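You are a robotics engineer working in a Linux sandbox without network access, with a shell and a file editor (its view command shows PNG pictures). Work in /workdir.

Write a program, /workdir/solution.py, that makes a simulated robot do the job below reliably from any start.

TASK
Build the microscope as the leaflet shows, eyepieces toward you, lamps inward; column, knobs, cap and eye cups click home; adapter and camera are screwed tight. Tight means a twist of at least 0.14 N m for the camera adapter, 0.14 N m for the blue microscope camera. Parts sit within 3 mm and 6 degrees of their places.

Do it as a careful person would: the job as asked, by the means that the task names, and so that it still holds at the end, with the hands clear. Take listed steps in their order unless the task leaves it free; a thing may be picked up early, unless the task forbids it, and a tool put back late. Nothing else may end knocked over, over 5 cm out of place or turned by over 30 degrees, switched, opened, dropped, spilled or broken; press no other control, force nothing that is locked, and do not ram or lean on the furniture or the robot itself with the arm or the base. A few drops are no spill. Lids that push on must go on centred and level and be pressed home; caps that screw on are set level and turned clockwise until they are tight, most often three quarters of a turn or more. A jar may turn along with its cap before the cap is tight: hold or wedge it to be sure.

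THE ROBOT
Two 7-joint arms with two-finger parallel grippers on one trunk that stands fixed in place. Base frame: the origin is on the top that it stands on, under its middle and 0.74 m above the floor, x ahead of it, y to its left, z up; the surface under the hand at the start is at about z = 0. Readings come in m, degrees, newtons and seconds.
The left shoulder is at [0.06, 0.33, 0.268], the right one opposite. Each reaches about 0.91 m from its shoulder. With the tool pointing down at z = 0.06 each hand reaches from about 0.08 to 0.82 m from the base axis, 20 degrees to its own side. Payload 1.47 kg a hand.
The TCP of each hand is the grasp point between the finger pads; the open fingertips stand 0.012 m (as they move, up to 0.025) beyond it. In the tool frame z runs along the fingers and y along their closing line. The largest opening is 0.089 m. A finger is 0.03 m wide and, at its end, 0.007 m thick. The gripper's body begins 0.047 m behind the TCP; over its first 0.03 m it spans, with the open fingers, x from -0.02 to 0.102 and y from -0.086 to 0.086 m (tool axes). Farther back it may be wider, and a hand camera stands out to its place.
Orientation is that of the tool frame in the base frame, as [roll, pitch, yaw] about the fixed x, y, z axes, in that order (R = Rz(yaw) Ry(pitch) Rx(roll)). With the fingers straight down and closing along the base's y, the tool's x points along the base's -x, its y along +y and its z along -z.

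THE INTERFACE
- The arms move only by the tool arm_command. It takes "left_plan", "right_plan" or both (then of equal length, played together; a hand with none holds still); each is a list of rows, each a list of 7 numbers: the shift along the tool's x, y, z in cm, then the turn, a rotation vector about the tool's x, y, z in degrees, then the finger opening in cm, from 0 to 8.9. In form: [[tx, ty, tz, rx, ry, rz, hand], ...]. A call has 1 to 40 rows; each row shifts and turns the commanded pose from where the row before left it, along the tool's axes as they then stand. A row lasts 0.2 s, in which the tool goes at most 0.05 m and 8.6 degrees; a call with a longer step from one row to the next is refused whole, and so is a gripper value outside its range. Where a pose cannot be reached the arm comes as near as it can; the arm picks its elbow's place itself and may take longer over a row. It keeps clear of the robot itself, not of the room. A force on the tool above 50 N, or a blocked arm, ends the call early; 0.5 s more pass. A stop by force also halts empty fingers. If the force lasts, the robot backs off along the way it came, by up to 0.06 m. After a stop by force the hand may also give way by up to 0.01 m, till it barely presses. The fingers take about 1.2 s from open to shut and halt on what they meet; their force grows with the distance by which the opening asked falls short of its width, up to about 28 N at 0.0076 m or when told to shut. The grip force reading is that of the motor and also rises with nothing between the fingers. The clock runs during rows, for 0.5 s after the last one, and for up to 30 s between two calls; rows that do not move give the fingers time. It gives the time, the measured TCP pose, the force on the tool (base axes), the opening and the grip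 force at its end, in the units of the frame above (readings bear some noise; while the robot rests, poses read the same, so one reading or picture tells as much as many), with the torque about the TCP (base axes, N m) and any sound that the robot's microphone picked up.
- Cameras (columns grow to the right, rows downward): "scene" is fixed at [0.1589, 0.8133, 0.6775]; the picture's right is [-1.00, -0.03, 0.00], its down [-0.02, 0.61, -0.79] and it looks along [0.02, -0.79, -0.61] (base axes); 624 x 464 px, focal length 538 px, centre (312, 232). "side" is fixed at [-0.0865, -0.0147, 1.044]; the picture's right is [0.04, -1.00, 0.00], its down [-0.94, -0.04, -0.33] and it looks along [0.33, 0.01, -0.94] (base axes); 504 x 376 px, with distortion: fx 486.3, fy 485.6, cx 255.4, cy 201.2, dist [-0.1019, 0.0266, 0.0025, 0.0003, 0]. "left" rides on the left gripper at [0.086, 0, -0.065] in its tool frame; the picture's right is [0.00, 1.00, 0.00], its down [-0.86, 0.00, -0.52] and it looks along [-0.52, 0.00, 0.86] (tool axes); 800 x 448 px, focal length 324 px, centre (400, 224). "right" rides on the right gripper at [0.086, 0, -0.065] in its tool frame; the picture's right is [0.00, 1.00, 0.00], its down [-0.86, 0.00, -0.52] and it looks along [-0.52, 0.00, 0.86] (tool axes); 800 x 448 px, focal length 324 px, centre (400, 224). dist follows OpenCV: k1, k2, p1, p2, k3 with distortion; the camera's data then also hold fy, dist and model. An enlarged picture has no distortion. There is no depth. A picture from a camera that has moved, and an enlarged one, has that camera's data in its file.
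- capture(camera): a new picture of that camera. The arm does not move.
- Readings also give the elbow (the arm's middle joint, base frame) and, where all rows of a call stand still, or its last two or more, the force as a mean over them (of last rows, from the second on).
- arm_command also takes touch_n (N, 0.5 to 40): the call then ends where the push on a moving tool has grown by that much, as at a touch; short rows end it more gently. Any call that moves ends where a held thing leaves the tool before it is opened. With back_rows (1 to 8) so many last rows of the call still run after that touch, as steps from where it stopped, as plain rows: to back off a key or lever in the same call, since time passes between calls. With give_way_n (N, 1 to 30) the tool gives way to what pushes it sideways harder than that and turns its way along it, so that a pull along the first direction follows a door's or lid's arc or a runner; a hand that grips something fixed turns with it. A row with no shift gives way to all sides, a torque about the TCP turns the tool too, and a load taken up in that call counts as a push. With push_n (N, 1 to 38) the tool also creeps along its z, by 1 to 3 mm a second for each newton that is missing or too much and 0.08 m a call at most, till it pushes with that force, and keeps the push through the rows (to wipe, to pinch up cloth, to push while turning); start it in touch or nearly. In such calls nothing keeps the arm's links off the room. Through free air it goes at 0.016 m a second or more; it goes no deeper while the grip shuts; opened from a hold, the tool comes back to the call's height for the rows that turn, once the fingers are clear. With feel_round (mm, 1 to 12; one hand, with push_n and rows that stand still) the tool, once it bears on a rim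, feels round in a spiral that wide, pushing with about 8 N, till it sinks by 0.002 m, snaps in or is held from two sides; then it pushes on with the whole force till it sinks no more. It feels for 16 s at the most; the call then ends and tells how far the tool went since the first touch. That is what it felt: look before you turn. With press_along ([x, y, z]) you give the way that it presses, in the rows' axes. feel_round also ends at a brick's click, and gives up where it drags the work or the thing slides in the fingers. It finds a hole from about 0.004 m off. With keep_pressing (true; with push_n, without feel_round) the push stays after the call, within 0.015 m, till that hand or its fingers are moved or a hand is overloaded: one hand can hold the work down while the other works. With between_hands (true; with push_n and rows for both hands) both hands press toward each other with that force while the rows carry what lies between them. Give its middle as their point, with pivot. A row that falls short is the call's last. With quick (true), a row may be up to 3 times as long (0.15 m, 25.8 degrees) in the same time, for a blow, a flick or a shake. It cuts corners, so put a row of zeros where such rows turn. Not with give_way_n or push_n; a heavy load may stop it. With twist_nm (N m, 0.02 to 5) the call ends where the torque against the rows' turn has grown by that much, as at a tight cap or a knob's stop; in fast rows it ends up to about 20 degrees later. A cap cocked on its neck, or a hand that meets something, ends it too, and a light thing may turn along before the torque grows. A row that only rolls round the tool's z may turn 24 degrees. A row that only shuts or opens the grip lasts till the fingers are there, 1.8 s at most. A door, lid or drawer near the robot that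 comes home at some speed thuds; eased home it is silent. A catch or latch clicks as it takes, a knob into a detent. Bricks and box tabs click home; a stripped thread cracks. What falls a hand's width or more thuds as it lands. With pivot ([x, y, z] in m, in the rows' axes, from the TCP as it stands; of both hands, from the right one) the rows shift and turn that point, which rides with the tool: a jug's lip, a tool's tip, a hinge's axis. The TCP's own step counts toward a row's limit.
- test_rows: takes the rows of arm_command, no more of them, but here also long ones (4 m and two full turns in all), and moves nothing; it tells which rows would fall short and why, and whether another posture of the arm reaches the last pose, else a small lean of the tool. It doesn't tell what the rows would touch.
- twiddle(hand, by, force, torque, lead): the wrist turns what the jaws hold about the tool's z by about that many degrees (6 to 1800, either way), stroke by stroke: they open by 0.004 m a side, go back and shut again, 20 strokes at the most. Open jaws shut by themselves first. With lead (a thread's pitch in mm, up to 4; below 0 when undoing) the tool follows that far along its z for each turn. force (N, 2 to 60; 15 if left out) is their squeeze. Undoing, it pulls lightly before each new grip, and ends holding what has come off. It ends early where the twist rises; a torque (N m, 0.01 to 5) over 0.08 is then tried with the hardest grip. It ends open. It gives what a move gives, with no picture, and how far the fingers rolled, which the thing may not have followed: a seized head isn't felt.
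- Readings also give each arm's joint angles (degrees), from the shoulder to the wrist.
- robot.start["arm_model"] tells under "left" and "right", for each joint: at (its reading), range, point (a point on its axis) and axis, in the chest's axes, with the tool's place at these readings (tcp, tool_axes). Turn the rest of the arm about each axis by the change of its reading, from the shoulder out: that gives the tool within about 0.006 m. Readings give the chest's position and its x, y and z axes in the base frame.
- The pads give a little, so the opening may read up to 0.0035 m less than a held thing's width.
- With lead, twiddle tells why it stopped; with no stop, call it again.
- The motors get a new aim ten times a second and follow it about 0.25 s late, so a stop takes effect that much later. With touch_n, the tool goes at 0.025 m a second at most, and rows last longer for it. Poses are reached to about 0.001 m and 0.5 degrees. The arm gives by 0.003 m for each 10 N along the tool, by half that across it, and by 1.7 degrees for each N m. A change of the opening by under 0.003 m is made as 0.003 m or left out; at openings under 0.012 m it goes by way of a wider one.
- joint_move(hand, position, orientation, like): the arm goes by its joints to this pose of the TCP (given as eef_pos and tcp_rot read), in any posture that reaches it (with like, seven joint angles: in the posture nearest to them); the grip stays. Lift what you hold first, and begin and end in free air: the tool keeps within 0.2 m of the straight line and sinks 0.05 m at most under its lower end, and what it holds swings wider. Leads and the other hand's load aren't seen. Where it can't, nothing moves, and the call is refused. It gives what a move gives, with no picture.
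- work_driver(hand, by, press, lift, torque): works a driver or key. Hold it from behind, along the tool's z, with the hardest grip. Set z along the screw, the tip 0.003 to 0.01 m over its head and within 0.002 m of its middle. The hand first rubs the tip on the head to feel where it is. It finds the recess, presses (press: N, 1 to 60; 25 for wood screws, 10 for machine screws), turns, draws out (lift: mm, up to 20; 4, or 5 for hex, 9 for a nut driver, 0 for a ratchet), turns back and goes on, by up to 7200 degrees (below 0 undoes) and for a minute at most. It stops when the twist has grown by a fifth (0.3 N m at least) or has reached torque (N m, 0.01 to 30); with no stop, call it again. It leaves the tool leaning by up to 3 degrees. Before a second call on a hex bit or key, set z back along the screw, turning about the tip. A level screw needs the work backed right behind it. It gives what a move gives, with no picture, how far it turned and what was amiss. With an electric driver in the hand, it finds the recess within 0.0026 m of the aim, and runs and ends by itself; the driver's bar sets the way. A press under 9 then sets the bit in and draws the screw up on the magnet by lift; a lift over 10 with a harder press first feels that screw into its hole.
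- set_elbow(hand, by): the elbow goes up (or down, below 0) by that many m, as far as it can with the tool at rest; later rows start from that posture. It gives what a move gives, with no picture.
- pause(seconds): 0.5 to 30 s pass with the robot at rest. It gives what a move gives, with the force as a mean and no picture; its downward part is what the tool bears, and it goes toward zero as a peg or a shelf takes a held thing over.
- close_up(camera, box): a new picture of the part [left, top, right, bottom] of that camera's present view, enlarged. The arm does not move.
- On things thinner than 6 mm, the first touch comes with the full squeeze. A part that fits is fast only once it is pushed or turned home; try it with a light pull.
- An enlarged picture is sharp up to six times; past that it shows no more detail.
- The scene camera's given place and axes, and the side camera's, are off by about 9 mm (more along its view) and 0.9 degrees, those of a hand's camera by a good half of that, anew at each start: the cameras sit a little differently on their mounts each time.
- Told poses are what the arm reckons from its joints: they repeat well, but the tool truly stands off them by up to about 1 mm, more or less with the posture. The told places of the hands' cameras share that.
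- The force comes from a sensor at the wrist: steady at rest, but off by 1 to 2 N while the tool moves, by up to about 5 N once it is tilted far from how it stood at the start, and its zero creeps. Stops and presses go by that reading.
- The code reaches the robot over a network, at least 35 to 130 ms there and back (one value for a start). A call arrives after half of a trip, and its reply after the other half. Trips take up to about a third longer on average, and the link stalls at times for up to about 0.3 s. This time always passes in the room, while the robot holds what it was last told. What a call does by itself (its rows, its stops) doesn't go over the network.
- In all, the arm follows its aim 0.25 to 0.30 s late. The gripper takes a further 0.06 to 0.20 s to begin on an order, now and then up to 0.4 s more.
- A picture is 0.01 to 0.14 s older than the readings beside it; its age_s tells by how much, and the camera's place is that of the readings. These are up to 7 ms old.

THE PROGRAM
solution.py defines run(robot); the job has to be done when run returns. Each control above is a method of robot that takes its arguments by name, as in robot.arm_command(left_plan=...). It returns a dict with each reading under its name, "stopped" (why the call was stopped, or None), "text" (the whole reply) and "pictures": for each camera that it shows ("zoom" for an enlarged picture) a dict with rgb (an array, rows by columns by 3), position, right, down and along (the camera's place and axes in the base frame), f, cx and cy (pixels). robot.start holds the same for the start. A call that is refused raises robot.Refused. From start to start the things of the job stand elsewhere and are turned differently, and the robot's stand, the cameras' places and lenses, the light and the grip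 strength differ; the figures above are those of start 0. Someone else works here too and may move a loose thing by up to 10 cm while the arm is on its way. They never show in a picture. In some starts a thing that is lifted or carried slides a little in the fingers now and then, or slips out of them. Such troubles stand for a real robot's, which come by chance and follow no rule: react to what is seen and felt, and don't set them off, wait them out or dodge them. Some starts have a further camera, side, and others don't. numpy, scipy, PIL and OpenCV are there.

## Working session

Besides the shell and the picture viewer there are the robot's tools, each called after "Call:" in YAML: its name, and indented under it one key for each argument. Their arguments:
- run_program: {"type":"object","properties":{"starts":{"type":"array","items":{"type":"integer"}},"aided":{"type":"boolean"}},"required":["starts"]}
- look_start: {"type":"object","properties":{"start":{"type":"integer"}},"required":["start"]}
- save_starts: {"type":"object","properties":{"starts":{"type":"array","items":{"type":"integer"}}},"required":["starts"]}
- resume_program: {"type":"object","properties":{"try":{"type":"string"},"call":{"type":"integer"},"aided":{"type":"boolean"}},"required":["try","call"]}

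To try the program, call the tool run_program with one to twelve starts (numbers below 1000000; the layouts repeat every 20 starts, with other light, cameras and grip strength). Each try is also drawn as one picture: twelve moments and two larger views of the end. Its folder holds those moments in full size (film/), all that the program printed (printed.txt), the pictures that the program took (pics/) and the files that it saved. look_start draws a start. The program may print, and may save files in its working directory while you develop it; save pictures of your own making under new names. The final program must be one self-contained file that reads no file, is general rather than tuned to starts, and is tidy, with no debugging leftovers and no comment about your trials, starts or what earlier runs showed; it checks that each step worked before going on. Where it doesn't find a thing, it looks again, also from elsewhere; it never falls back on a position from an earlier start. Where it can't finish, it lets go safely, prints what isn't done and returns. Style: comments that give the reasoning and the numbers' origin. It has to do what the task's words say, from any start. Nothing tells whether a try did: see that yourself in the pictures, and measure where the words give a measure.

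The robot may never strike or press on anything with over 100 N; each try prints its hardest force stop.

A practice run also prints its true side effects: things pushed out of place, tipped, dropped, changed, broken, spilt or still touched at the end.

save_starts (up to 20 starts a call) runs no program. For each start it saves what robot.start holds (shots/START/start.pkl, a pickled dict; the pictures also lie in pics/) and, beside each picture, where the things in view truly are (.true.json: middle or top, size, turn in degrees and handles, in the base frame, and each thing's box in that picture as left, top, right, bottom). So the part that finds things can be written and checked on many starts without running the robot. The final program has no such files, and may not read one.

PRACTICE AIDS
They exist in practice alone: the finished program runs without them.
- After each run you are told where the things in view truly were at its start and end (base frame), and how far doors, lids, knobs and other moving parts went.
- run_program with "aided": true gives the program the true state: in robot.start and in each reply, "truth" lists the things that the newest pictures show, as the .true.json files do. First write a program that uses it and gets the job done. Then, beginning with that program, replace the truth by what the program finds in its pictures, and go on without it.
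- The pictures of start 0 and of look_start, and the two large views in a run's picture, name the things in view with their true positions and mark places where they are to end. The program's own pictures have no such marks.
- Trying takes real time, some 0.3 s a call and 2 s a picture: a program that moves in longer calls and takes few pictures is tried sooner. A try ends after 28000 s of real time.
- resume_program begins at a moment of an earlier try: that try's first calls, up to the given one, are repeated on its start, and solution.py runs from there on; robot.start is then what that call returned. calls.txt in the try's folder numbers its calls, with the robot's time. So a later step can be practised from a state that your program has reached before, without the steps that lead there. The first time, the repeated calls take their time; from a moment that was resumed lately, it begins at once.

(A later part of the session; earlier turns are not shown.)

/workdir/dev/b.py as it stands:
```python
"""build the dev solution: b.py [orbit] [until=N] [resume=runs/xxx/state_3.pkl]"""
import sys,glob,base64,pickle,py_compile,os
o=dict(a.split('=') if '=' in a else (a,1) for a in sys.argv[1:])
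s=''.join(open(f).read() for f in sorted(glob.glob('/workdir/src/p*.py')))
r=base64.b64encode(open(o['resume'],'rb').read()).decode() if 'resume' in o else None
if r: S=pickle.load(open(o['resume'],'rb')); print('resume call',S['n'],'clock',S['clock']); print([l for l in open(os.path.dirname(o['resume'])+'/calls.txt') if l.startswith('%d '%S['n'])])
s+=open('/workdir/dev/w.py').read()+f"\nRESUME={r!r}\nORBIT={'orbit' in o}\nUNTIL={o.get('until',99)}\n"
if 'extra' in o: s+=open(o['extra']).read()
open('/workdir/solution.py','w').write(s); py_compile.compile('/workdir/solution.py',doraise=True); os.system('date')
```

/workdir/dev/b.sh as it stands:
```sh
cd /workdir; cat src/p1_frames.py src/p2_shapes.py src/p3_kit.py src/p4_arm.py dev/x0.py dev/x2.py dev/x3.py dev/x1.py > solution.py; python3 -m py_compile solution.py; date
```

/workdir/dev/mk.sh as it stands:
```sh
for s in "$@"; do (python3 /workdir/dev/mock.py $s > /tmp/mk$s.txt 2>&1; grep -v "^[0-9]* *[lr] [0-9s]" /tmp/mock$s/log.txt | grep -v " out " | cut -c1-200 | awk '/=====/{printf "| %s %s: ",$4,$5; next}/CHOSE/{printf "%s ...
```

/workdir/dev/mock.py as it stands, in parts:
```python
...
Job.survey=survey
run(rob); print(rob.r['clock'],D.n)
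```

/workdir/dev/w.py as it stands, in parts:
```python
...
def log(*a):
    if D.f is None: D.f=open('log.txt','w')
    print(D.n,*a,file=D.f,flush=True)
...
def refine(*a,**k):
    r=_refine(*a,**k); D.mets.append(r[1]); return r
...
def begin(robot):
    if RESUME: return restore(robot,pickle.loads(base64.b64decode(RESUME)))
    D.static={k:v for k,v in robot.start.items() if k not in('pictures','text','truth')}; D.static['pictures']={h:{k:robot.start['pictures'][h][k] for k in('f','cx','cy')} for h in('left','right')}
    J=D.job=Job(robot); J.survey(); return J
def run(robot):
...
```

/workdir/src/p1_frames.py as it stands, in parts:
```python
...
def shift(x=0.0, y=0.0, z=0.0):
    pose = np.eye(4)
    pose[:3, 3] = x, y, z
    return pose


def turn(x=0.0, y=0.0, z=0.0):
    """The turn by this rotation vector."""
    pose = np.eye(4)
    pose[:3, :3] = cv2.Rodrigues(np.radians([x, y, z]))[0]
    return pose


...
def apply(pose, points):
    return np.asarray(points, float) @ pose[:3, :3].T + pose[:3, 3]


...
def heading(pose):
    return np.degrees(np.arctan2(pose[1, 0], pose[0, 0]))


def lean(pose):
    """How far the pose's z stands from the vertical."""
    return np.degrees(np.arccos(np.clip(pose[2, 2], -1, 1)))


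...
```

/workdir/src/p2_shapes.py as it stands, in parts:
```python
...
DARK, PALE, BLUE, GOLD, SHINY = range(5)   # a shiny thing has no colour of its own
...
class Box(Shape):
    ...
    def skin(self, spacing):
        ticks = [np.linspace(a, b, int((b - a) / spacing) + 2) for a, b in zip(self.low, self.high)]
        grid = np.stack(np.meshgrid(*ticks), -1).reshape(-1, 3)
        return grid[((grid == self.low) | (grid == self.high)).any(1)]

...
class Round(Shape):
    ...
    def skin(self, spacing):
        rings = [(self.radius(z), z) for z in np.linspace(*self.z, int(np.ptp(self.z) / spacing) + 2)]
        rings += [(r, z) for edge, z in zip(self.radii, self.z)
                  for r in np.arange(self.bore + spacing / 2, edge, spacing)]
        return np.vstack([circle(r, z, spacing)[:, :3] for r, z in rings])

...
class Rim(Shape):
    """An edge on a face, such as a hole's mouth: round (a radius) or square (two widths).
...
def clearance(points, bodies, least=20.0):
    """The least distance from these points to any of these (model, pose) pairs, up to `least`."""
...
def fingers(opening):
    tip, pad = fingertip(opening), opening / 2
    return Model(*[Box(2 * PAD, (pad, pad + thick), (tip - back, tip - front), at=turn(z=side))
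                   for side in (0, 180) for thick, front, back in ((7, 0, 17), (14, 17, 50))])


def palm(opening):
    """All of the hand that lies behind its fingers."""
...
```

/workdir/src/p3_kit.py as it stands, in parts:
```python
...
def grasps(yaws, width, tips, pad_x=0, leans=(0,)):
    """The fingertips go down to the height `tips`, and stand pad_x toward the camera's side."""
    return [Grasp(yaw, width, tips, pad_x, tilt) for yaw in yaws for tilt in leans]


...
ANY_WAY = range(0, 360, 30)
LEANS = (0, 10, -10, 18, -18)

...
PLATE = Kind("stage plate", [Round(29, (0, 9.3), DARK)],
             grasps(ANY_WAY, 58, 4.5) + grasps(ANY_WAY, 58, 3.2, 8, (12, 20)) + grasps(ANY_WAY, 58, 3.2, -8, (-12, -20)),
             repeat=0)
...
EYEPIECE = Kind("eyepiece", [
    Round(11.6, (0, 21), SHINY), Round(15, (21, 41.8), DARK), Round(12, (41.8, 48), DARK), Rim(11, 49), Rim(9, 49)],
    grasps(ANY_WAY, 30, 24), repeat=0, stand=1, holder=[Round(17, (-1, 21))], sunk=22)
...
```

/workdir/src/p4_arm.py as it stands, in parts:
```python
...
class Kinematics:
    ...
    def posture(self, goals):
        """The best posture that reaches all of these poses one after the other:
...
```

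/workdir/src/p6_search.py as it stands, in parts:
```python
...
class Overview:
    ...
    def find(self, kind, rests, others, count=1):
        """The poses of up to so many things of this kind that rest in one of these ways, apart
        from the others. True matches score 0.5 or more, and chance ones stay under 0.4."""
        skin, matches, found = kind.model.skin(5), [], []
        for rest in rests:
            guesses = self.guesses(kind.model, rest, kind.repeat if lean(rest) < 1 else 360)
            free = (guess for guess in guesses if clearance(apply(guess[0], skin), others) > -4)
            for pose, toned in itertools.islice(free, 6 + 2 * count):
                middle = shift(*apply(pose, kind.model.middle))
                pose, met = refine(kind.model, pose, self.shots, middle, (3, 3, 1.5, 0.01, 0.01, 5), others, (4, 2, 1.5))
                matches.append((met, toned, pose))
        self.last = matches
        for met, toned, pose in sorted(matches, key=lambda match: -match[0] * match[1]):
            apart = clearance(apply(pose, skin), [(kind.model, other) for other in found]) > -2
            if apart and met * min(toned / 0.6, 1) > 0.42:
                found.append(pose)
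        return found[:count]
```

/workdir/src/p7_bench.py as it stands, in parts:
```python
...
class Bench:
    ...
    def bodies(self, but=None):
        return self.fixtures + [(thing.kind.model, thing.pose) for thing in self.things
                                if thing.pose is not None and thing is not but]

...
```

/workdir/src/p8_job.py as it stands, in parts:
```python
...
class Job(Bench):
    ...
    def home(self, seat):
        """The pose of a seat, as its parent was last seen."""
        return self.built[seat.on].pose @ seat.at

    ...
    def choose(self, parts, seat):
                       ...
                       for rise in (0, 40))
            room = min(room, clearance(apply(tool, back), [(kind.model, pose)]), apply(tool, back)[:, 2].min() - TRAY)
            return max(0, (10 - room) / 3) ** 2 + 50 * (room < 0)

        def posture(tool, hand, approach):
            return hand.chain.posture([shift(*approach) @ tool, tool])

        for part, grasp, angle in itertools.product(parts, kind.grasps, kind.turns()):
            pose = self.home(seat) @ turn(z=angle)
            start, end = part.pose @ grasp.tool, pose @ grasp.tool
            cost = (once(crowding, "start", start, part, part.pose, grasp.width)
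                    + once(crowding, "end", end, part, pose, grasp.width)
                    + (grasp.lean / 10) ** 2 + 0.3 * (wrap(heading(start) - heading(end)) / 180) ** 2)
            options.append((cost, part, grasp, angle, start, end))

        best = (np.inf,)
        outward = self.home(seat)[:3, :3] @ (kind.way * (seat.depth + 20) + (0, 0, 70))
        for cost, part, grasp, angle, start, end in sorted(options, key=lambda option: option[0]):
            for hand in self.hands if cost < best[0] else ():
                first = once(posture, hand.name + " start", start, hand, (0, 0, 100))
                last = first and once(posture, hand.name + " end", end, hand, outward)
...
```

```bash
cd /workdir; python3 - <<'E'
s=open('src/p3_kit.py').read()
s=s.replace("Round(11.6, (0, 21), SHINY), Round(15, (21, 41.8), DARK), Round(12, (41.8, 48), DARK), Rim(11, 49), Rim(9, 49)],","Round(11.6, (0, 21), SHINY), Round(15, (21, 41.8), DARK), Round(12, (41.8, 48), DARK, bore=9),\n    Rim(11, 49), Rim(9, 49)],")
open('src/p3_kit.py','w').write(s)
s=open('src/p6_search.py').read()
s=s.replace("""                pose, met = refine(kind.model, pose, self.shots, middle, (3, 3, 1.5, 0.01, 0.01, 5), others, (4, 2, 1.5))
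""","""                hiding = others + [(kind.holder, pose)] if kind.holder and lean(rest) < 1 else others
                pose, met = refine(kind.model, pose, self.shots, middle, (3, 3, 1.5, 0.01, 0.01, 5), hiding, (4, 2, 1.5))
""")
open('src/p6_search.py','w').write(s)
E
python3 dev/b.py; cat > dev/k8.py <<'E'
import sys; sys.argv=['',sys.argv[1]]
src=open('/workdir/dev/mock.py').read().replace("run(rob); print","J=begin(rob); 0 and print")
exec(src)
P=J.things[4].pose
for h in J.hands[:1]:
    for g in PLATE.grasps:
        T=P@g.tool; r=h.chain.posture([shift(z=100)@T,T])
        if r: print(h.name,round(heading(T)),g.lean,T[:3,2].round(1),r and (round(r[0],1),r[1][1].round()), [round(clearance(apply(shift(z=z)@T,np.vstack([fingers(72).skin(5),palm(72).skin(10)])),J.bodies(J.things[4])),1) for z in (0,40)], round(apply(T,palm(72).skin(10))[:,2].min()))
E
python3 dev/k8.py 0 | sed 's/np.float64//g;s/array//'
```

```text
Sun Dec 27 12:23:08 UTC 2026
left 90 20 [ 0.   0.3 -0.9] ((5.4), ([ 70., -35., -40., 179., -48.,  55., 165.])) [(6.0), (7.4)] 56
left 120 20 [-0.2  0.3 -0.9] ((3.2), ([ 18., -26.,  20., 177.,   0.,  45., 155.])) [(4.7), (4.7)] 56
left 150 20 [-0.3  0.2 -0.9] ((3.4), ([ -6., -26.,  40., 174.,  21.,  49., 161.])) [(-4.6), (-4.6)] 56
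left 180 20 [-0.3  0.  -0.9] ((2.9), ([  48.,  -28.,  -40.,  176.,  -17.,   48., -152.])) [(-4.8), (-4.8)] 56
left -150 20 [-0.3 -0.2 -0.9] ((3.7), ([  10.,  -27.,    0.,  179.,   18.,   45., -155.])) [(10.5), (19.7)] 56
left 0 20 [-0.3 -0.  -0.9] ((2.5), ([  1., -24.,  20., 175.,  19.,  48.,   3.])) [(0.7), 20.0] 46
left 30 20 [-0.3 -0.2 -0.9] ((3.4), ([-21., -32.,  40., 177.,  43.,  54.,   8.])) [(0.1), (19.7)] 46
left -90 20 [-0.   0.3 -0.9] ((3.9), ([ 70., -35., -40., 179., -48.,  55., -15.])) [(6.0), (7.4)] 46
left -60 20 [-0.2  0.3 -0.9] ((2.8), ([ 49., -25., -20., 176., -24.,  48.,  -9.])) [(4.1), 20.0] 46
left -30 20 [-0.3  0.2 -0.9] ((2.3), ([ 25., -22.,   0., 175.,  -2.,  47.,  -3.])) [(5.2), 20.0] 46
```

```bash
cd /workdir; python3 - <<'E'
s=open('src/p3_kit.py').read()
s=s.replace("grasps(ANY_WAY, 58, 3.2, 8, (12, 20)) + grasps(ANY_WAY, 58, 3.2, -8, (-12, -20))","grasps(ANY_WAY, 58, 3.2, 9, (18, 25)) + grasps(ANY_WAY, 58, 3.2, -9, (-18, -25))")
s=s.replace("LEANS = (0, 10, -10, 18, -18)","LEANS = (0, 16, -16, 24, -24)")
open('src/p3_kit.py','w').write(s)
s=open('src/p8_job.py').read()
s=s.replace("            pose = self.home(seat) @ turn(z=angle)\n","            pose = self.home(seat) @ turn(z=angle) @ shift(*kind.way)   # it may drop the last millimetre\n")
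s=s.replace("(grasp.lean / 10) ** 2","(grasp.lean / 15) ** 2")
open('src/p8_job.py','w').write(s)
E
python3 dev/b.py until=3; bash dev/mk.sh 0 3;  bash dev/mk.sh 1 8; grep swing /tmp/mock0/log.txt | tail -8 | cut -c1-200
```

```text
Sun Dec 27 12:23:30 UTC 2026
done []
176.79999999999995 64
| stage plate: left L18 y-60 3.5s | right clip: left L24 y30 5.2s | left clip: left L24 y-0 3.6s 
done []
176.79999999999995 64
| stage plate: left L18 y-60 4.4s | right clip: left L24 y30 5.4s | left clip: left L24 y-0 3.4s 
done []
177.39999999999995 64
| stage plate: left L18 y-30 3.5s | right clip: left L24 y30 5.7s | left clip: left L24 y-0 3.5s 
done []
178.59999999999997 64
| stage plate: left L18 y180 4.6s | right clip: left L24 y30 5.8s | left clip: left L24 y-0 3.4s 
23    l swing  t67 p [290.  90. 249.] y60 F [0. 0. 0.] M [0.0, 0.0, 0.0] w88.9 q [ 46 -28   0 140   0  68 106] 
25    l swing  t71 p [197.5 271.6 100.6] y-60 F [0. 0. 0.] M [0.0, 0.0, 0.0] w72.0 q [ 51 -48 -20 174 -22  71 -10] 
31    l swing  t86 p [258.5  92.6 144.6] y-60 F [0. 0. 0.] M [0.0, 0.0, 0.0] w58.0 q [ 52 -10   0 140  -3  67  -7] 
38    l swing  t105 p [223.2 394.7 236.1] y30 F [0. 0. 0.] M [0.0, 0.0, 0.0] w27.0 q [-25 -39   0 148   2  95   5] 
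45    l swing  t123 p [307.4  55.2 164.1] y-5 F [0. 0. 0.] M [0.0, 0.0, 0.0] w13.0 q [ 40   1   0 126  14  74  28] 
52    l swing  t143 p [224.5 335.  116.1] y-0 F [0. 0. 0.] M [0.0, 0.0, 0.0] w27.0 q [ -1 -32   0 164   0  72  -1] 
58    l swing  t158 p [305.8 129.4 164.1] y35 F [0. 0. 0.] M [0.0, 0.0, 0.0] w13.0 q [ 26 -16   0 145  23  65  48] 
64    l swing  t177 p [300. 620. 350.] y50 F [0. 0. 0.] M [0.0, 0.0, 0.0] w25.0 q [-50 -20   0 117   0  83   0] 
```

```bash
cd /workdir; python3 dev/b.py; cat > dev/lg.sh <<'E'
#!/bin/bash
# lg.sh run [from-step-regex] [to-step-regex] : compact log
sed -n "/===== ${2:-0} /,/===== ${3:-999} /p" /workdir/runs/$1/log.txt | grep -v "File \|Traceback\|^    [a-z^~]" | sed "s/\[ */[/g; s/  */ /g; s/ \]/]/g; s/'//g" | cut -c1-${W:-230}
E
chmod +x dev/lg.sh
```

```text
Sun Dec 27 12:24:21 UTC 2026
```

Call:
run_program:
  starts: [0,1,2,3]

```text
start 0: the program ran to its end; ended at 355 s after 165 calls; force stops 0; side effects: ms arm is still touched; picture: runs/019_start0/film.png
truly, at the start (base frame, m): stage plate middle [0.199, 0.269, 0.009], turned -99.0 degrees; stage clip middle [0.203, 0.335, 0.019], turned -90.0 degrees; stage clip middle [0.203, 0.39, 0.019], turned -90.0 degrees; spot lamp middle [0.272, -0.158, 0.045], turned -90.0 degrees; spot lamp middle [0.272, -0.224, 0.045], turned -90.0 degrees; height spacer middle [0.272, 0.239, 0.025], turned -91.0 degrees; focus arm middle [0.34, 0.314, 0.026], turned -90.0 degrees; objective lens middle [0.381, -0.056, 0.03], turned -87.0 degrees; microscope head middle [0.379, -0.178, 0.056], turned -90.0 degrees; eyepiece middle [0.198, -0.148, 0.03], turned -90.0 degrees; eyepiece middle [0.198, -0.214, 0.03], turned -90.0 degrees; microscope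 column middle [0.37, 0.402, 0.093], turned -90.0 degrees; focus knob middle [0.19, -0.075, 0.021], turned 0.0 degrees; focus knob middle [0.256, -0.065, 0.021], turned 0.0 degrees; column cap middle [0.348, 0.223, 0.011], turned -83.0 degrees; rubber eye cup middle [0.209, -0.273, 0.013], turned -88.0 degrees
truly, at the end (base frame, m): stage plate middle [0.26, 0.09, 0.029], turned -100.0 degrees; stage clip middle [0.288, 0.118, 0.038], turned -55.0 degrees; stage clip middle [0.289, 0.063, 0.038], turned -125.0 degrees; spot lamp middle [0.272, -0.158, 0.045], turned -90.0 degrees; spot lamp middle [0.272, -0.224, 0.045], turned -90.0 degrees; height spacer middle [0.373, 0.09, 0.071], turned -89.0 degrees; focus arm middle [0.31, 0.089, 0.314], turned -89.0 degrees; objective lens middle [0.381, -0.056, 0.03], turned -87.0 degrees; microscope head middle [0.379, -0.178, 0.056], turned -90.0 degrees; eyepiece middle [0.198, -0.148, 0.03], turned -90.0 degrees; eyepiece middle [0.198, -0.214, 0.03], turned -90.0 degrees; microscope column middle [0.373, 0.09, 0.113], turned -89.0 degrees; focus knob middle [0.19, -0.075, 0.021], turned 0.0 degrees; focus knob middle [0.256, -0.065, 0.021], turned 0.0 degrees; column cap middle [0.348, 0.223, 0.011], turned -83.0 degrees; rubber eye cup middle [0.209, -0.273, 0.013], turned -88.0 degrees
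FAILED focus arm Failure("the column isn't where it was")

start 1: the program ran to its end; ended at 291 s after 137 calls; force stops 0; side effects: none; picture: runs/019_start1/film.png
truly, at the start (base frame, m): stage plate middle [0.211, 0.248, 0.009], turned -90.0 degrees; stage clip middle [0.203, 0.335, 0.019], turned -90.0 degrees; stage clip middle [0.203, 0.39, 0.019], turned -90.0 degrees; spot lamp middle [0.272, -0.158, 0.045], turned -90.0 degrees; spot lamp middle [0.272, -0.224, 0.045], turned -90.0 degrees; height spacer middle [0.283, 0.237, 0.025], turned -74.0 degrees; focus arm middle [0.34, 0.314, 0.026], turned -90.0 degrees; objective lens middle [0.381, -0.051, 0.03], turned -90.0 degrees; microscope head middle [0.379, -0.178, 0.056], turned -90.0 degrees; eyepiece middle [0.198, -0.148, 0.03], turned -90.0 degrees; eyepiece middle [0.198, -0.214, 0.03], turned -90.0 degrees; microscope column middle [0.37, 0.402, 0.093], turned -90.0 degrees; focus knob middle [0.19, -0.075, 0.021], turned 0.0 degrees; focus knob middle [0.256, -0.065, 0.021], turned 0.0 degrees; column cap middle [0.364, 0.221, 0.011], turned -92.0 degrees; rubber eye cup middle [0.217, -0.287, 0.013], turned -93.0 degrees
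truly, at the end (base frame, m): stage plate middle [0.26, 0.09, 0.029], turned -92.0 degrees; stage clip middle [0.291, 0.115, 0.038], turned -42.0 degrees; stage clip middle [0.289, 0.063, 0.038], turned -127.0 degrees; spot lamp middle [0.272, -0.158, 0.045], turned -90.0 degrees; spot lamp middle [0.272, -0.224, 0.045], turned -90.0 degrees; height spacer middle [0.283, 0.237, 0.025], turned -74.0 degrees; focus arm middle [0.34, 0.314, 0.026], turned -90.0 degrees; objective lens middle [0.381, -0.051, 0.03], turned -90.0 degrees; microscope head middle [0.379, -0.178, 0.056], turned -90.0 degrees; eyepiece middle [0.198, -0.148, 0.03], turned -90.0 degrees; eyepiece middle [0.198, -0.214, 0.03], turned -90.0 degrees; microscope column middle [0.373, 0.09, 0.113], turned -90.0 degrees; focus knob middle [0.19, -0.075, 0.021], turned 0.0 degrees; focus knob middle [0.256, -0.065, 0.021], turned 0.0 degrees; column cap middle [0.364, 0.221, 0.011], turned -92.0 degrees; rubber eye cup middle [0.217, -0.287, 0.013], turned -93.0 degrees
FAILED spacer Failure('no free way for the right hand')

start 2: the program ran to its end; ended at 137 s after 66 calls; force stops 0; side effects: none; picture: runs/019_start2/film.png
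truly, at the start (base frame, m): stage plate middle [0.205, 0.25, 0.009], turned -90.0 degrees; stage clip middle [0.203, 0.335, 0.019], turned -90.0 degrees; stage clip middle [0.203, 0.39, 0.019], turned -90.0 degrees; spot lamp middle [0.272, -0.158, 0.045], turned -90.0 degrees; spot lamp middle [0.272, -0.224, 0.045], turned -90.0 degrees; height spacer middle [0.268, 0.243, 0.025], turned -93.0 degrees; focus arm middle [0.34, 0.314, 0.026], turned -90.0 degrees; objective lens middle [0.387, -0.062, 0.03], turned -93.0 degrees; microscope head middle [0.379, -0.178, 0.056], turned -90.0 degrees; eyepiece middle [0.198, -0.148, 0.03], turned -90.0 degrees; eyepiece middle [0.198, -0.214, 0.03], turned -90.0 degrees; microscope column middle [0.37, 0.402, 0.093], turned -90.0 degrees; focus knob middle [0.19, -0.075, 0.021], turned 0.0 degrees; focus knob middle [0.256, -0.065, 0.021], turned 0.0 degrees; column cap middle [0.351, 0.241, 0.011], turned -76.0 degrees; rubber eye cup middle [0.198, -0.292, 0.013], turned -90.0 degrees
truly, at the end (base frame, m): stage plate middle [0.221, 0.289, 0.009], turned -89.0 degrees; stage clip middle [0.203, 0.335, 0.019], turned -90.0 degrees; stage clip middle [0.203, 0.39, 0.019], turned -90.0 degrees; spot lamp middle [0.272, -0.158, 0.045], turned -90.0 degrees; spot lamp middle [0.272, -0.224, 0.045], turned -90.0 degrees; height spacer middle [0.268, 0.243, 0.025], turned -93.0 degrees; focus arm middle [0.34, 0.314, 0.026], turned -90.0 degrees; objective lens middle [0.387, -0.062, 0.03], turned -93.0 degrees; microscope head middle [0.379, -0.178, 0.056], turned -90.0 degrees; eyepiece middle [0.198, -0.148, 0.03], turned -90.0 degrees; eyepiece middle [0.198, -0.214, 0.03], turned -90.0 degrees; microscope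 column middle [0.37, 0.402, 0.093], turned -90.0 degrees; focus knob middle [0.19, -0.075, 0.021], turned 0.0 degrees; focus knob middle [0.256, -0.065, 0.021], turned 0.0 degrees; column cap middle [0.351, 0.241, 0.011], turned -76.0 degrees; rubber eye cup middle [0.198, -0.292, 0.013], turned -90.0 degrees
FAILED stage plate Failure('the right hand fell 101 mm short (None)')

start 3: the program ran to its end; ended at 158 s after 65 calls; force stops 0; side effects: ms base is still touched; ms stage is still touched; picture: runs/019_start3/film.png
truly, at the start (base frame, m): stage plate middle [0.203, 0.263, 0.009], turned -75.0 degrees; stage clip middle [0.203, 0.335, 0.019], turned -90.0 degrees; stage clip middle [0.203, 0.39, 0.019], turned -90.0 degrees; spot lamp middle [0.272, -0.158, 0.045], turned -90.0 degrees; spot lamp middle [0.272, -0.224, 0.045], turned -90.0 degrees; height spacer middle [0.307, 0.234, 0.025], turned -103.0 degrees; focus arm middle [0.34, 0.314, 0.026], turned -90.0 degrees; objective lens middle [0.39, -0.073, 0.03], turned -91.0 degrees; microscope head middle [0.379, -0.178, 0.056], turned -90.0 degrees; eyepiece middle [0.198, -0.148, 0.03], turned -90.0 degrees; eyepiece middle [0.198, -0.214, 0.03], turned -90.0 degrees; microscope column middle [0.37, 0.402, 0.093], turned -90.0 degrees; focus knob middle [0.19, -0.075, 0.021], turned 0.0 degrees; focus knob middle [0.256, -0.065, 0.021], turned 0.0 degrees; column cap middle [0.374, 0.231, 0.011], turned -101.0 degrees; rubber eye cup middle [0.198, -0.292, 0.013], turned -90.0 degrees
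truly, at the end (base frame, m): stage plate middle [0.259, 0.09, 0.031], turned -74.0 degrees; stage clip middle [0.203, 0.335, 0.019], turned -90.0 degrees; stage clip middle [0.203, 0.39, 0.019], turned -90.0 degrees; spot lamp middle [0.272, -0.158, 0.045], turned -90.0 degrees; spot lamp middle [0.272, -0.224, 0.045], turned -90.0 degrees; height spacer middle [0.307, 0.234, 0.025], turned -103.0 degrees; focus arm middle [0.34, 0.314, 0.026], turned -90.0 degrees; objective lens middle [0.39, -0.073, 0.03], turned -91.0 degrees; microscope head middle [0.379, -0.178, 0.056], turned -90.0 degrees; eyepiece middle [0.198, -0.148, 0.03], turned -90.0 degrees; eyepiece middle [0.198, -0.214, 0.03], turned -90.0 degrees; microscope column middle [0.37, 0.402, 0.093], turned -90.0 degrees; focus knob middle [0.19, -0.075, 0.021], turned 0.0 degrees; focus knob middle [0.256, -0.065, 0.021], turned 0.0 degrees; column cap middle [0.374, 0.231, 0.011], turned -101.0 degrees; rubber eye cup middle [0.198, -0.292, 0.013], turned -90.0 degrees
FAILED stage plate Failure('it sticks 3 mm short of home')
```

```bash
cd /workdir; dev/lg.sh 019_start0
```

```text
43 ===== 0 stage plate real 174
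43 CHOSE left lean 18 w 58 yaw -30 turn 0 3.2s
44 l 1 t107 p [290.9 88.6 250.] y60 F [0.1 -0.3 0.] M [0.03, 0.01, 0.0] w72.1 
45 l swing t110 p [197.7 270.4 102.1] y-30 F [0.5 -0.1 0.] M [0.02, 0.07, 0.01] w72.1 q [25 -43 0 172 -1 68 -4] 
46 SEE stage plate [46] True met [0.99] moved [-0.4 0.5 -2. -0. -0. 0.] at [199.5 268.6 4.3 -0. -0. -0.]
47 l 18 {touch_n: 6} t115 p [195.7 269.8 30.3] y-30 F [0.3 0. 0.3] M [-0.02, 0.03, 0.01] w72.1 
48 SEE stage plate [48] True met [1.0] moved [-0.8 0.4 0.2 0. 0. 0.] at [198.7 269. 4.5 -0. -0. -0.]
48 SEE stage plate [46, 48] True met [0.8] moved [0.8 -0.3 0.3 0. 0. 0.] at [199.5 268.7 4.7 0. 0. 0.]
49 l 3 t116 p [197.2 269.5 31.4] y-30 F [0.2 -0.3 0.] M [0.05, 0.01, -0.01] w72.1 
50 l 3 t117 p [196.9 270.7 31.3] y-30 F [0.3 0. 0.] M [-0.01, 0.04, 0.02] w72.1 
51 l 1 t119 p [197. 270.6 31.5] y-30 F [0.2 -0.4 0.2] M [0.05, 0.05, 0.01] w58.1 
52 l 4 {touch_n: 25} t121 p [197.3 270.5 40.2] y-30 F [0.4 0. -0.6] M [0.01, 0.07, 0.01] w58.1 
53 l 4 t122 p [197. 270.5 79.8] y-30 F [0.1 0.2 -0.5] M [-0.02, 0.03, 0.01] w58.1 
54 l swing t125 p [257.5 91.4 145.2] y-30 F [0.1 -0.1 -0.4] M [0.01, 0.03, 0.0] w58.1 q [46 -11 1 141 6 67 14] 
55 SEE base [55] True met [0.93] moved [0.1 0.4 -0.4 -0. -0. -0.1] at [260.1 89.8 24.1 -0. -0. -0.1]
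56 l 18 {touch_n: 6} t130 p [257.5 90.8 72.6] y-30 F [0.1 0.1 -0.1] M [-0.02, 0.01, 0.02] w58.1 
57 SEE base [55, 57] True met [0.93] moved [0. 0.1 0.1 -0. -0. 0.] at [260.1 89.9 24.2 -0.1 -0.1 -0.1]
57 HOLD 57 [0.96, 0.98, 0.98, 0.4] moved [-0.3 0. 0.2 0. 0.6 -0.]
58 l 9 {touch_n: 5} t133 p [258. 90.9 59.9] y-30 F [-0.2 0.1 -0.3] M [-0.01, -0.02, 0.02] w58.1 
59 l 3 {touch_n: 5} t134 p [258. 92.1 58.5] y-30 F [0. -0.1 -0.4] M [0.01, -0.01, 0.0] w58.1 
59 out 7.5 off [0.2 0.8 7.5]
60 l 15 {touch_n: 5} t137 p [258.2 91.7 52.7] y-30 F [-0.2 -0.2 0.6] M [0.05, -0.01, 0.02] w58.1 [TOUCH]
60 out 1.7 off [0.4 0.4 1.7]
61 l 1 t138 p [258.2 91.7 52.7] y-30 F [0.3 -0.2 0.3] M [0.02, 0.03, 0.01] w70.3 
62 l 5 t140 p [258.1 91.9 122.9] y-30 F [0.4 0. 0.4] M [0.0, 0.04, 0.01] w70.3 
63 SEE stage plate [63] True met [0.98] moved [-0.5 -0.1 -1.7 -0.4 -0.7 0.] at [260. 90.2 24.3 -0.7 -0.9 -0.3]
63 ===== 1 right clip real 230
63 CHOSE left lean 24 w 13 yaw 29 turn 0 7.0s
64 l 1 t148 p [258.1 91.8 122.8] y-30 F [0.3 -0.4 0.3] M [0.05, 0.02, -0.01] w27.3 
65 l swing t151 p [222.9 394.2 235.4] y30 F [0.2 0.2 0.1] M [-0.02, 0.03, 0.02] w27.3 q [-24 -39 0 148 2 95 5] 
66 l 6 t153 p [222.9 393.1 115.2] y29 F [0.4 0.1 0.1] M [-0.01, 0.05, 0.0] w27.3 
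67 SEE stage clip [67] True met [0.99] moved [0.1 0.2 0.1 -0.1 0.2 0.6] at [214.6 389.5 5.5 -0.1 0.2 -0.1]
68 l 17 {touch_n: 6} t157 p [223.3 394.8 45.5] y30 F [0.3 -0.1 -0.2] M [0.0, 0.06, -0.01] w27.3 
69 SEE stage clip [69] True met [0.91] moved [-1.9 -1.7 0.1 0.1 -0.5 -2.2] at [212.7 387.8 5.6 0. -0.3 -2.3]
69 SEE stage clip [67, 69] True met [0.9] moved [2.7 2.1 1. 0.7 -0.2 1.9] at [215.4 389.8 6.6 0.7 -0.5 -0.5]
70 l 3 t159 p [223.5 394.5 46.8] y30 F [0. 0.2 0.1] M [-0.03, -0.02, 0.02] w27.3 
71 l 3 t160 p [223.5 393.7 46.7] y30 F [0.2 0.1 0.1] M [-0.03, 0.03, 0.01] w27.3 
72 l 1 t162 p [223.5 393.7 46.5] y30 F [-0.4 0.2 0.] M [0.0, 0.01, 0.0] w12.9 
73 l 6 {touch_n: 25} t163 p [223.1 393.7 62.8] y30 F [0.3 -0.1 -0.4] M [-0.01, 0.04, -0.02] w12.9 
74 l 8 t166 p [222.7 393.1 223.2] y30 F [0.2 0. -0.4] M [-0.01, 0.05, 0.0] w12.9 
75 l swing t168 p [307.7 54.7 164.3] y-5 F [0.1 0. -0.2] M [-0.01, 0.03, 0.0] w12.9 q [34 1 6 126 14 74 28] 
76 SEE base [76] True met [0.98] moved [0. -0.2 -0. -0. 0. 0.1] at [260.1 89.7 24.2 -0.1 -0.1 -0.]
77 l 17 {touch_n: 6} t172 p [307.9 55.2 91.3] y-5 F [0.1 -0.1 -0.3] M [0.0, 0.03, 0.01] w12.9 
78 SEE base [76, 78] True met [0.95] moved [0.1 0. 0.2 0. 0. -0.] at [260.3 89.7 24.4 -0. -0.1 -0.1]
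78 HOLD 78 [0.98, 0.97, 0.54, 0.54] moved [-0.1 0. -0.1 -0. -0.2 -0.]
79 l 9 {touch_n: 5} t175 p [307.4 55.5 78.2] y-5 F [0.7 0.1 -0.2] M [-0.02, 0.11, 0.02] w12.9 
80 l 3 {touch_n: 5} t176 p [307.4 54.4 79.2] y-5 F [0.7 0. -0.1] M [0.0, 0.1, 0.01] w12.9 
80 out 13.7 off [0.2 -0.5 13.7]
81 l 21 {touch_n: 5} t179 p [307.5 54.2 72.9] y-5 F [0. 0.3 0.5] M [0.04, 0.02, 0.0] w12.9 [TOUCH]
81 out 7.4 off [0.4 -0.6 7.4]
82 l 3 {push_n: 8, feel_round: 4} t182 p [306.8 55.8 65.3] y-5 F [0. -0.1 0.8] M [-0.06, 0.04, 0.04] w12.9 q [39 11 1 132 16 58 24] [the left tool went since the first touch: [-0.0006, 0.0013, -0.0074], stopped in row 3 (left hand
82 out -0.2 off [-1.2 0. -0.2]
83 l 7 {touch_n: 8} t183 p [306.9 55.7 65.3] y-5 F [-0.1 0.2 0.5] M [-0.03, 0.01, 0.03] w12.9 [TOUCH]
83 out -0.2 off [-1.1 -0. -0.2]
84 l 1 t185 p [306.8 55.7 65.2] y-5 F [0. 0.1 -0.2] M [0.0, 0.02, 0.02] w24.8 
85 l 5 t186 p [306.9 55.4 135.3] y-5 F [0.2 0.2 0.] M [-0.03, 0.03, 0.02] w24.8 
86 SEE stage clip [86] True met [0.97] moved [-0.2 -0.2 -1.1 0. -0.2 0.1] at [297.1 56.2 24.2 -0.4 -0.3 -35.2]
86 ===== 2 left clip real 280
86 CHOSE left lean 24 w 13 yaw -0 turn 0 3.5s
87 l 1 t192 p [306.9 55.4 135.1] y-5 F [0.1 -0.1 0.1] M [0.01, 0.01, 0.01] w27.6 
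88 l swing t193 p [224.9 334.4 115.4] y-0 F [0.5 -0.1 0.1] M [0.02, 0.06, 0.0] w27.6 q [-1 -32 0 164 -1 72 -1] 
89 SEE stage clip [89] True met [0.93] moved [0.1 0.6 0.2 -0.1 0.1 0.2] at [214.9 334.9 6. -0.1 0.1 -0.1]
90 l 17 {touch_n: 6} t198 p [224.1 334.4 46.4] y0 F [0. 0.1 0.2] M [-0.02, 0.01, 0.02] w27.6 
91 SEE stage clip [91] True met [1.0] moved [-1.9 -0.3 0. 0.4 -0.3 -0.] at [212.9 334.6 6. 0.3 -0.2 -0.1]
91 SEE stage clip [89, 91] True met [0.91] moved [2.3 0.2 0.6 0.4 -0.5 -0.5] at [215.2 334.9 6.6 0.7 -0.7 -0.6]
92 l 3 t199 p [223.9 334.2 46.7] y-0 F [0.2 -0.3 0.] M [0.04, 0.03, -0.02] w27.6 
93 l 1 t201 p [223.9 334.2 46.6] y-0 F [0.2 -0.2 0.1] M [0.03, 0.03, 0.0] w12.9 
94 l 6 {touch_n: 25} t202 p [224.3 334.4 62.1] y-0 F [0.2 0.1 -0.3] M [-0.03, 0.04, 0.0] w12.9 
95 l 4 t204 p [224.1 334.3 102.4] y-0 F [0.4 0. -0.6] M [0.0, 0.07, 0.0] w12.9 
96 l swing t206 p [306.2 128.6 164.2] y35 F [0.1 0.3 -0.1] M [-0.04, 0.0, 0.02] w12.9 q [24 -16 1 145 23 66 48] 
97 SEE base [97] True met [0.95] moved [-0.1 0. 0.2 -0. 0. 0.] at [260.2 89.7 24.6 -0. -0. -0.1]
98 l 17 {touch_n: 6} t210 p [305.5 130. 92.1] y35 F [0.2 0.4 0.] M [-0.04, 0.03, 0.02] w12.9 
99 SEE base [97, 99] True met [0.95] moved [0. -0. -0.1 0. 0. 0.] at [260.2 89.7 24.6 -0. -0. -0.1]
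99 HOLD 99 [0.98, 1.0, 0.49, 0.34] moved [-0.3 0.1 -0. -0.1 -0.2 0.]
100 l 9 {touch_n: 5} t213 p [306.5 128.9 78.8] y35 F [0.1 0.3 -0.2] M [-0.04, 0.01, 0.02] w12.9 
101 l 3 {touch_n: 5} t214 p [306.5 128.8 78.8] y35 F [0.5 0.2 -0.2] M [-0.02, 0.06, 0.0] w12.9 
101 out 13.2 off [0.1 -0.3 13.2]
102 l 21 {touch_n: 5} t217 p [306. 128.9 72.2] y35 F [0. 0.3 -0.4] M [-0.02, 0.08, 0.01] w12.9 [TOUCH]
102 out 6.6 off [-0.2 0.1 6.6]
103 l 3 {push_n: 8, feel_round: 4} t224 p [305.9 130.1 65.8] y33 F [1.5 1.7 0.3] M [0.03, -0.02, 0.01] w13.3 q [25 -3 2 150 29 48 39] [the left tool went since the first touch: [-0.0001, 0.0014, 0.0003], stopped in row 3 (left han
103 out 0.2 off [0.4 0.6 0.2]
104 l 8 {touch_n: 8} t225 p [305.7 129.7 65.4] y33 F [0.5 -0.2 -0.2] M [-0.02, 0.04, 0.0] w12.9 [TOUCH]
104 out -0.1 off [-0. 0.4 -0.1]
105 l 1 t226 p [305.7 129.7 65.4] y33 F [0.1 0.2 -0.4] M [-0.03, 0.03, 0.01] w24.8 
106 l 5 t228 p [304.9 130.4 135.6] y33 F [0.4 0.2 -0.4] M [-0.03, 0.08, 0.0] w24.8 
107 SEE stage clip [107] True met [0.91] moved [-0.5 0. -0. -0.4 -0.2 1.5] at [297.5 123.6 25.4 -1. -0.7 35.2]
107 ===== 3 column real 327
107 CHOSE left lean 0 w 30 yaw -0 turn 0 0.4s
108 l 1 t230 p [304.8 130.3 135.4] y33 F [0.3 0.1 -0.3] M [-0.02, 0.04, 0.0] w43.7 
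109 l swing t232 p [371.1 401.4 275.5] y0 F [0. 0.1 -0.2] M [0.01, 0.0, 0.02] w43.7 q [-12 -31 -1 138 0 74 -13] 
110 l 4 t234 p [369.8 401. 234.8] y-0 F [0.3 0.4 -0.1] M [-0.05, 0.04, 0.0] w43.7 
111 SEE column [111] True met [1.0] moved [0.2 -0.1 0.2 -0.1 -0.2 0.1] at [370.5 401.3 4.4 -0.1 -0.2 -0.]
112 l 16 {touch_n: 6} t238 p [370.3 402.3 165.9] y0 F [-0.1 0.4 0.2] M [-0.06, -0.01, 0.01] w43.7 
113 SEE column [113] True met [0.96] moved [-0.2 0.2 0.1 0. 0.1 0.] at [370.4 401.5 4.5 -0.1 -0.1 -0.]
113 SEE column [111, 113] True met [0.98] moved [0. -0.1 -0. -0. -0. 0.1] at [370.4 401.3 4.5 -0.1 -0.1 0.1]
114 l 3 t240 p [370.6 401.2 164.8] y0 F [0.3 0.3 -0.1] M [-0.04, 0.05, 0.0] w43.7 
115 l 3 t241 p [369.6 401.3 166.] y0 F [0.2 0.4 0.1] M [-0.06, 0.03, 0.0] w43.7 
116 l 1 t242 p [369.6 401.3 165.9] y0 F [0.3 0.5 0.2] M [-0.04, 0.05, 0.0] w30.1 
117 l 10 {touch_n: 25} t245 p [369.8 401.4 197.8] y0 F [0.2 0. -2.6] M [-0.01, 0.04, 0.0] w30.1 
118 l 4 t247 p [369.7 401.3 237.4] y0 F [0. 0.4 -2.8] M [-0.07, 0.01, 0.01] w30.1 
119 l swing t249 p [373.2 90.1 301.3] y0 F [0.4 0.2 -3.1] M [-0.03, 0.05, 0.0] w30.1 q [36 -17 2 122 0 74 37] 
120 SEE base [120] True met [0.78] moved [-0. -0.1 -0.4 -0. 0. 0.] at [260.2 89.5 24.2 -0. -0. -0.]
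121 l 18 {touch_n: 6} t254 p [374. 89.1 229.1] y-0 F [0. 0.3 -2.5] M [-0.04, 0.0, 0.0] w30.1 
122 SEE base [120, 122] True met [0.82] moved [-0.1 0. -0.5 -0. -0. -0.1] at [260.1 89.6 23.6 -0. -0. -0.1]
122 HOLD 122 [0.95, 0.95, 0.71, 0.62] moved [0.4 0.2 0.4 0.4 -0.1 0.]
123 l 10 {touch_n: 5} t257 p [371.5 90.2 215.4] y0 F [0.3 0.2 -2.6] M [-0.02, 0.04, 0.01] w30.1 
124 l 3 {touch_n: 5} t259 p [372.7 89. 215.4] y0 F [0.2 0.2 -2.8] M [-0.02, 0.04, 0.0] w30.1 
124 out 30.3 off [-0.2 -1. 30.3]
125 l 26 {touch_n: 5} t261 p [372.7 89.4 208.4] y-0 F [0.3 0.8 -3.] M [0.06, 0.07, 0.01] w30.1 [TOUCH]
125 out 23.3 off [-0.2 -0. 23.3]
126 l 3 {push_n: 8, feel_round: 4} t280 p [372.9 90. 186.5] y1 F [1.2 1.6 4.5] M [0.15, -0.09, -0.03] w30.1 q [34 -12 4 137 1 55 38] [the left tool went since the first touch: [-0.0005, 0.0005, -0.0006]]
126 out 1.4 off [1.1 0.6 1.4]
127 l 9 {touch_n: 8} t281 p [372.4 89.3 186.3] y1 F [1.7 0.4 -1.8] M [-0.02, -0.07, -0.09] w30.1 [TOUCH]
127 out 1.2 off [0.8 0.2 1.2]
128 l 18 {touch_n: 12} t285 p [371.7 89.1 186.6] y1 F [2.1 0.1 -1.9] M [-0.05, -0.15, -0.06] w30.1 [TOUCH]
129 l 26 {touch_n: 20} t290 p [373.4 90.1 185.1] y1 F [3.8 0.8 -3.5] M [-0.13, -0.02, -0.06] w30.1 [heard: snap, TOUCH]
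130 l 1 t292 p [373.3 88.9 185.9] y1 F [0.5 0.1 -0.2] M [-0.01, 0.07, 0.01] w42.3 
131 l 5 t293 p [372.9 89.3 256.] y1 F [0.4 0.4 -0.3] M [-0.06, 0.07, 0.0] w42.3 
132 SEE column [132] True met [0.97] moved [-0.6 -0.3 0.2 -0. -0.1 -0.2] at [373.8 89.5 24. -0.1 -0.3 0.8]
132 ===== 4 spacer real 404
132 CHOSE left lean 32 w 34 yaw -91 turn 0 0.2s
133 l 1 t295 p [372.9 89.3 255.7] y1 F [0.3 0.1 -0.4] M [-0.02, 0.06, 0.0] w47.6 
134 l swing t297 p [271.8 205.9 241.6] y-92 F [0.1 0.1 0.] M [-0.01, 0.0, 0.01] w47.6 q [49 -27 1 141 -20 91 -37] 
135 l 6 t299 p [271.1 206.9 121.5] y-91 F [0.3 0.4 0.2] M [-0.07, 0.02, 0.03] w47.6 
136 SEE height spacer [136] True met [0.96] moved [0.2 0.1 -0.2 -0. 0. 0.3] at [272.5 238.3 4.1 -0. 0. -1.2]
137 l 17 {touch_n: 6} t304 p [272.8 206.1 52.1] y-91 F [0.2 0.2 0.1] M [-0.03, 0.02, 0.03] w47.6 
138 SEE height spacer [138] True met [0.83] moved [0.1 0.3 0.2 -0. 0. 0.1] at [272.6 238.6 4.2 -0. 0. -1.2]
138 SEE height spacer [136, 138] True met [0.97] moved [-0.1 -0.5 0. -0. -0. -0.] at [272.5 238.1 4.2 -0. 0. -1.2]
139 l 3 t305 p [271.9 206. 51.3] y-92 F [0.6 0.2 0.3] M [-0.05, 0.07, 0.06] w47.6 
140 l 3 t306 p [271.9 206.9 52.2] y-91 F [0.5 0.1 -0.3] M [0.01, 0.06, 0.05] w47.6 
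141 l 1 t308 p [272. 206.8 52.1] y-91 F [0.1 0.5 0.1] M [-0.06, 0.02, 0.03] w33.9 
142 l 4 {touch_n: 25} t309 p [271.9 206.3 59.9] y-91 F [0.1 0.5 -0.9] M [-0.04, 0.01, 0.02] w33.9 
143 l 6 t311 p [270.8 206.6 179.4] y-91 F [0.5 0. -0.7] M [0.0, 0.05, 0.05] w33.9 
144 l swing t313 p [372.9 57.4 339.9] y-89 F [0.1 0.3 -0.5] M [-0.05, 0.03, 0.01] w33.9 q [49 8 4 90 -20 108 -37] 
145 SEE column [145] True met [0.9] moved [0.4 -0.1 0.4 -0. 0.3 -0.1] at [373.2 89.3 24.3 -0.1 -0. 0.7]
146 l 17 {touch_n: 6} t318 p [373.4 58.3 266.9] y-89 F [0.4 0.2 -0.3] M [-0.04, 0.05, 0.03] w33.9 
147 SEE column [145, 147] True met [0.91] moved [0.1 -0.1 0.2 -0.2 0.1 -0.] at [373.1 88.5 24.5 -0.3 0.1 0.7]
147 HOLD 147 [0.93, 0.94, 0.5, 0.52] moved [0.2 0. -0. -0. 0.3 0.]
148 l 9 {touch_n: 5} t320 p [373.7 58.1 254.5] y-89 F [0.4 0. -0.2] M [-0.03, 0.04, 0.04] w33.9 
148 out 156.1 off [-0.2 0.1 156.1]
149 l 40 {touch_n: 5} t329 p [373.7 58.5 121.2] y-89 F [0.3 0.2 -0.6] M [-0.03, 0.04, 0.03] w33.9 
150 l 19 {touch_n: 5} t333 p [373.8 58.1 98.] y-89 F [0. 0.3 0.9] M [-0.02, 0.03, 0.01] w33.9 [TOUCH]
150 out -0.2 off [0.3 1.3 -0.2]
151 l 1 t334 p [373.8 58.1 97.9] y-89 F [0. 0.5 0.2] M [-0.06, -0.01, 0.0] w46.5 
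152 l 8 t336 p [373.8 59.3 250.4] y-89 F [0.2 0.2 0.] M [-0.02, 0.01, 0.0] w46.5 
153 SEE height spacer [153] True met [0.92] moved [-0.3 -0.4 -0.1 -0.1 0. -0.1] at [373.1 89.5 50.2 -0.1 -0. 0.8]
153 ===== 5 focus arm real 462
153 CHOSE left lean 0 w 54 yaw 180 turn 0 0.1s
154 l 1 t338 p [373.8 59.4 250.2] y-89 F [0.1 0.2 0.1] M [-0.03, 0.0, -0.01] w68.3 
155 l swing t341 p [368.6 313. 155.8] y180 F [0.3 0.5 0.] M [-0.06, 0.04, 0.02] w68.3 q [46 -35 -41 154 -27 57 -155] 
156 l 4 t343 p [367.9 313.3 116.6] y-180 F [0.2 0.4 0.3] M [-0.06, 0.03, 0.0] w68.3 
157 SEE focus arm [157] True met [0.96] moved [0.7 0.4 0.3 -0. 0. 0.] at [403.7 313.7 4.2 -0. 0. -0.]
158 l 18 {touch_n: 6} t347 p [368.5 313.9 46.4] y-180 F [0. 0.2 0.] M [-0.04, 0.0, 0.0] w68.3 
159 SEE focus arm [159] True met [0.92] moved [0.1 0.2 0.2 -0. 0. 0.] at [403.8 313.8 4.4 -0. 0. -0.]
159 SEE focus arm [157, 159] True met [0.94] moved [-0.1 -0.1 -0. 0. 0. -0.] at [403.7 313.7 4.3 0. 0. -0.]
160 l 3 t349 p [368.6 313.8 46.5] y-180 F [0.1 0.3 -0.2] M [-0.04, 0.01, 0.0] w68.3 
161 l 1 t350 p [368.5 313.9 46.5] y-180 F [0.6 0. 0.2] M [0.01, -0.06, -0.03] w53.9 
162 l 4 {touch_n: 25} t352 p [368.5 314.1 54.4] y-180 F [0.2 0.2 -3.2] M [-0.02, 0.03, 0.0] w53.9 
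163 l 4 t354 p [368.5 314.1 95.] y-180 F [0.2 0. -3.3] M [0.01, 0.03, 0.0] w53.9 
164 l swing t355 p [338.4 89. 334.2] y-179 F [0.3 0.3 -3.] M [-0.04, 0.06, 0.0] w53.9 q [41 -22 0 121 0 81 -139] 
165 SEE column [165] False met [0.0, 0.0, 0.0, 0.0, 0.0] moved [0. -0. 0. -0. 0. 0.] at [373.1 88.5 24.5 -0.3 0.1 0.7]
 D.step=seat.name; save(J,i); log(=====,i,seat.name,real %.0f%(time.time()-t0)); J.do(seat)
 ~~~~^^^^^^
<run_path>.Failure: the column isnt where it was
```

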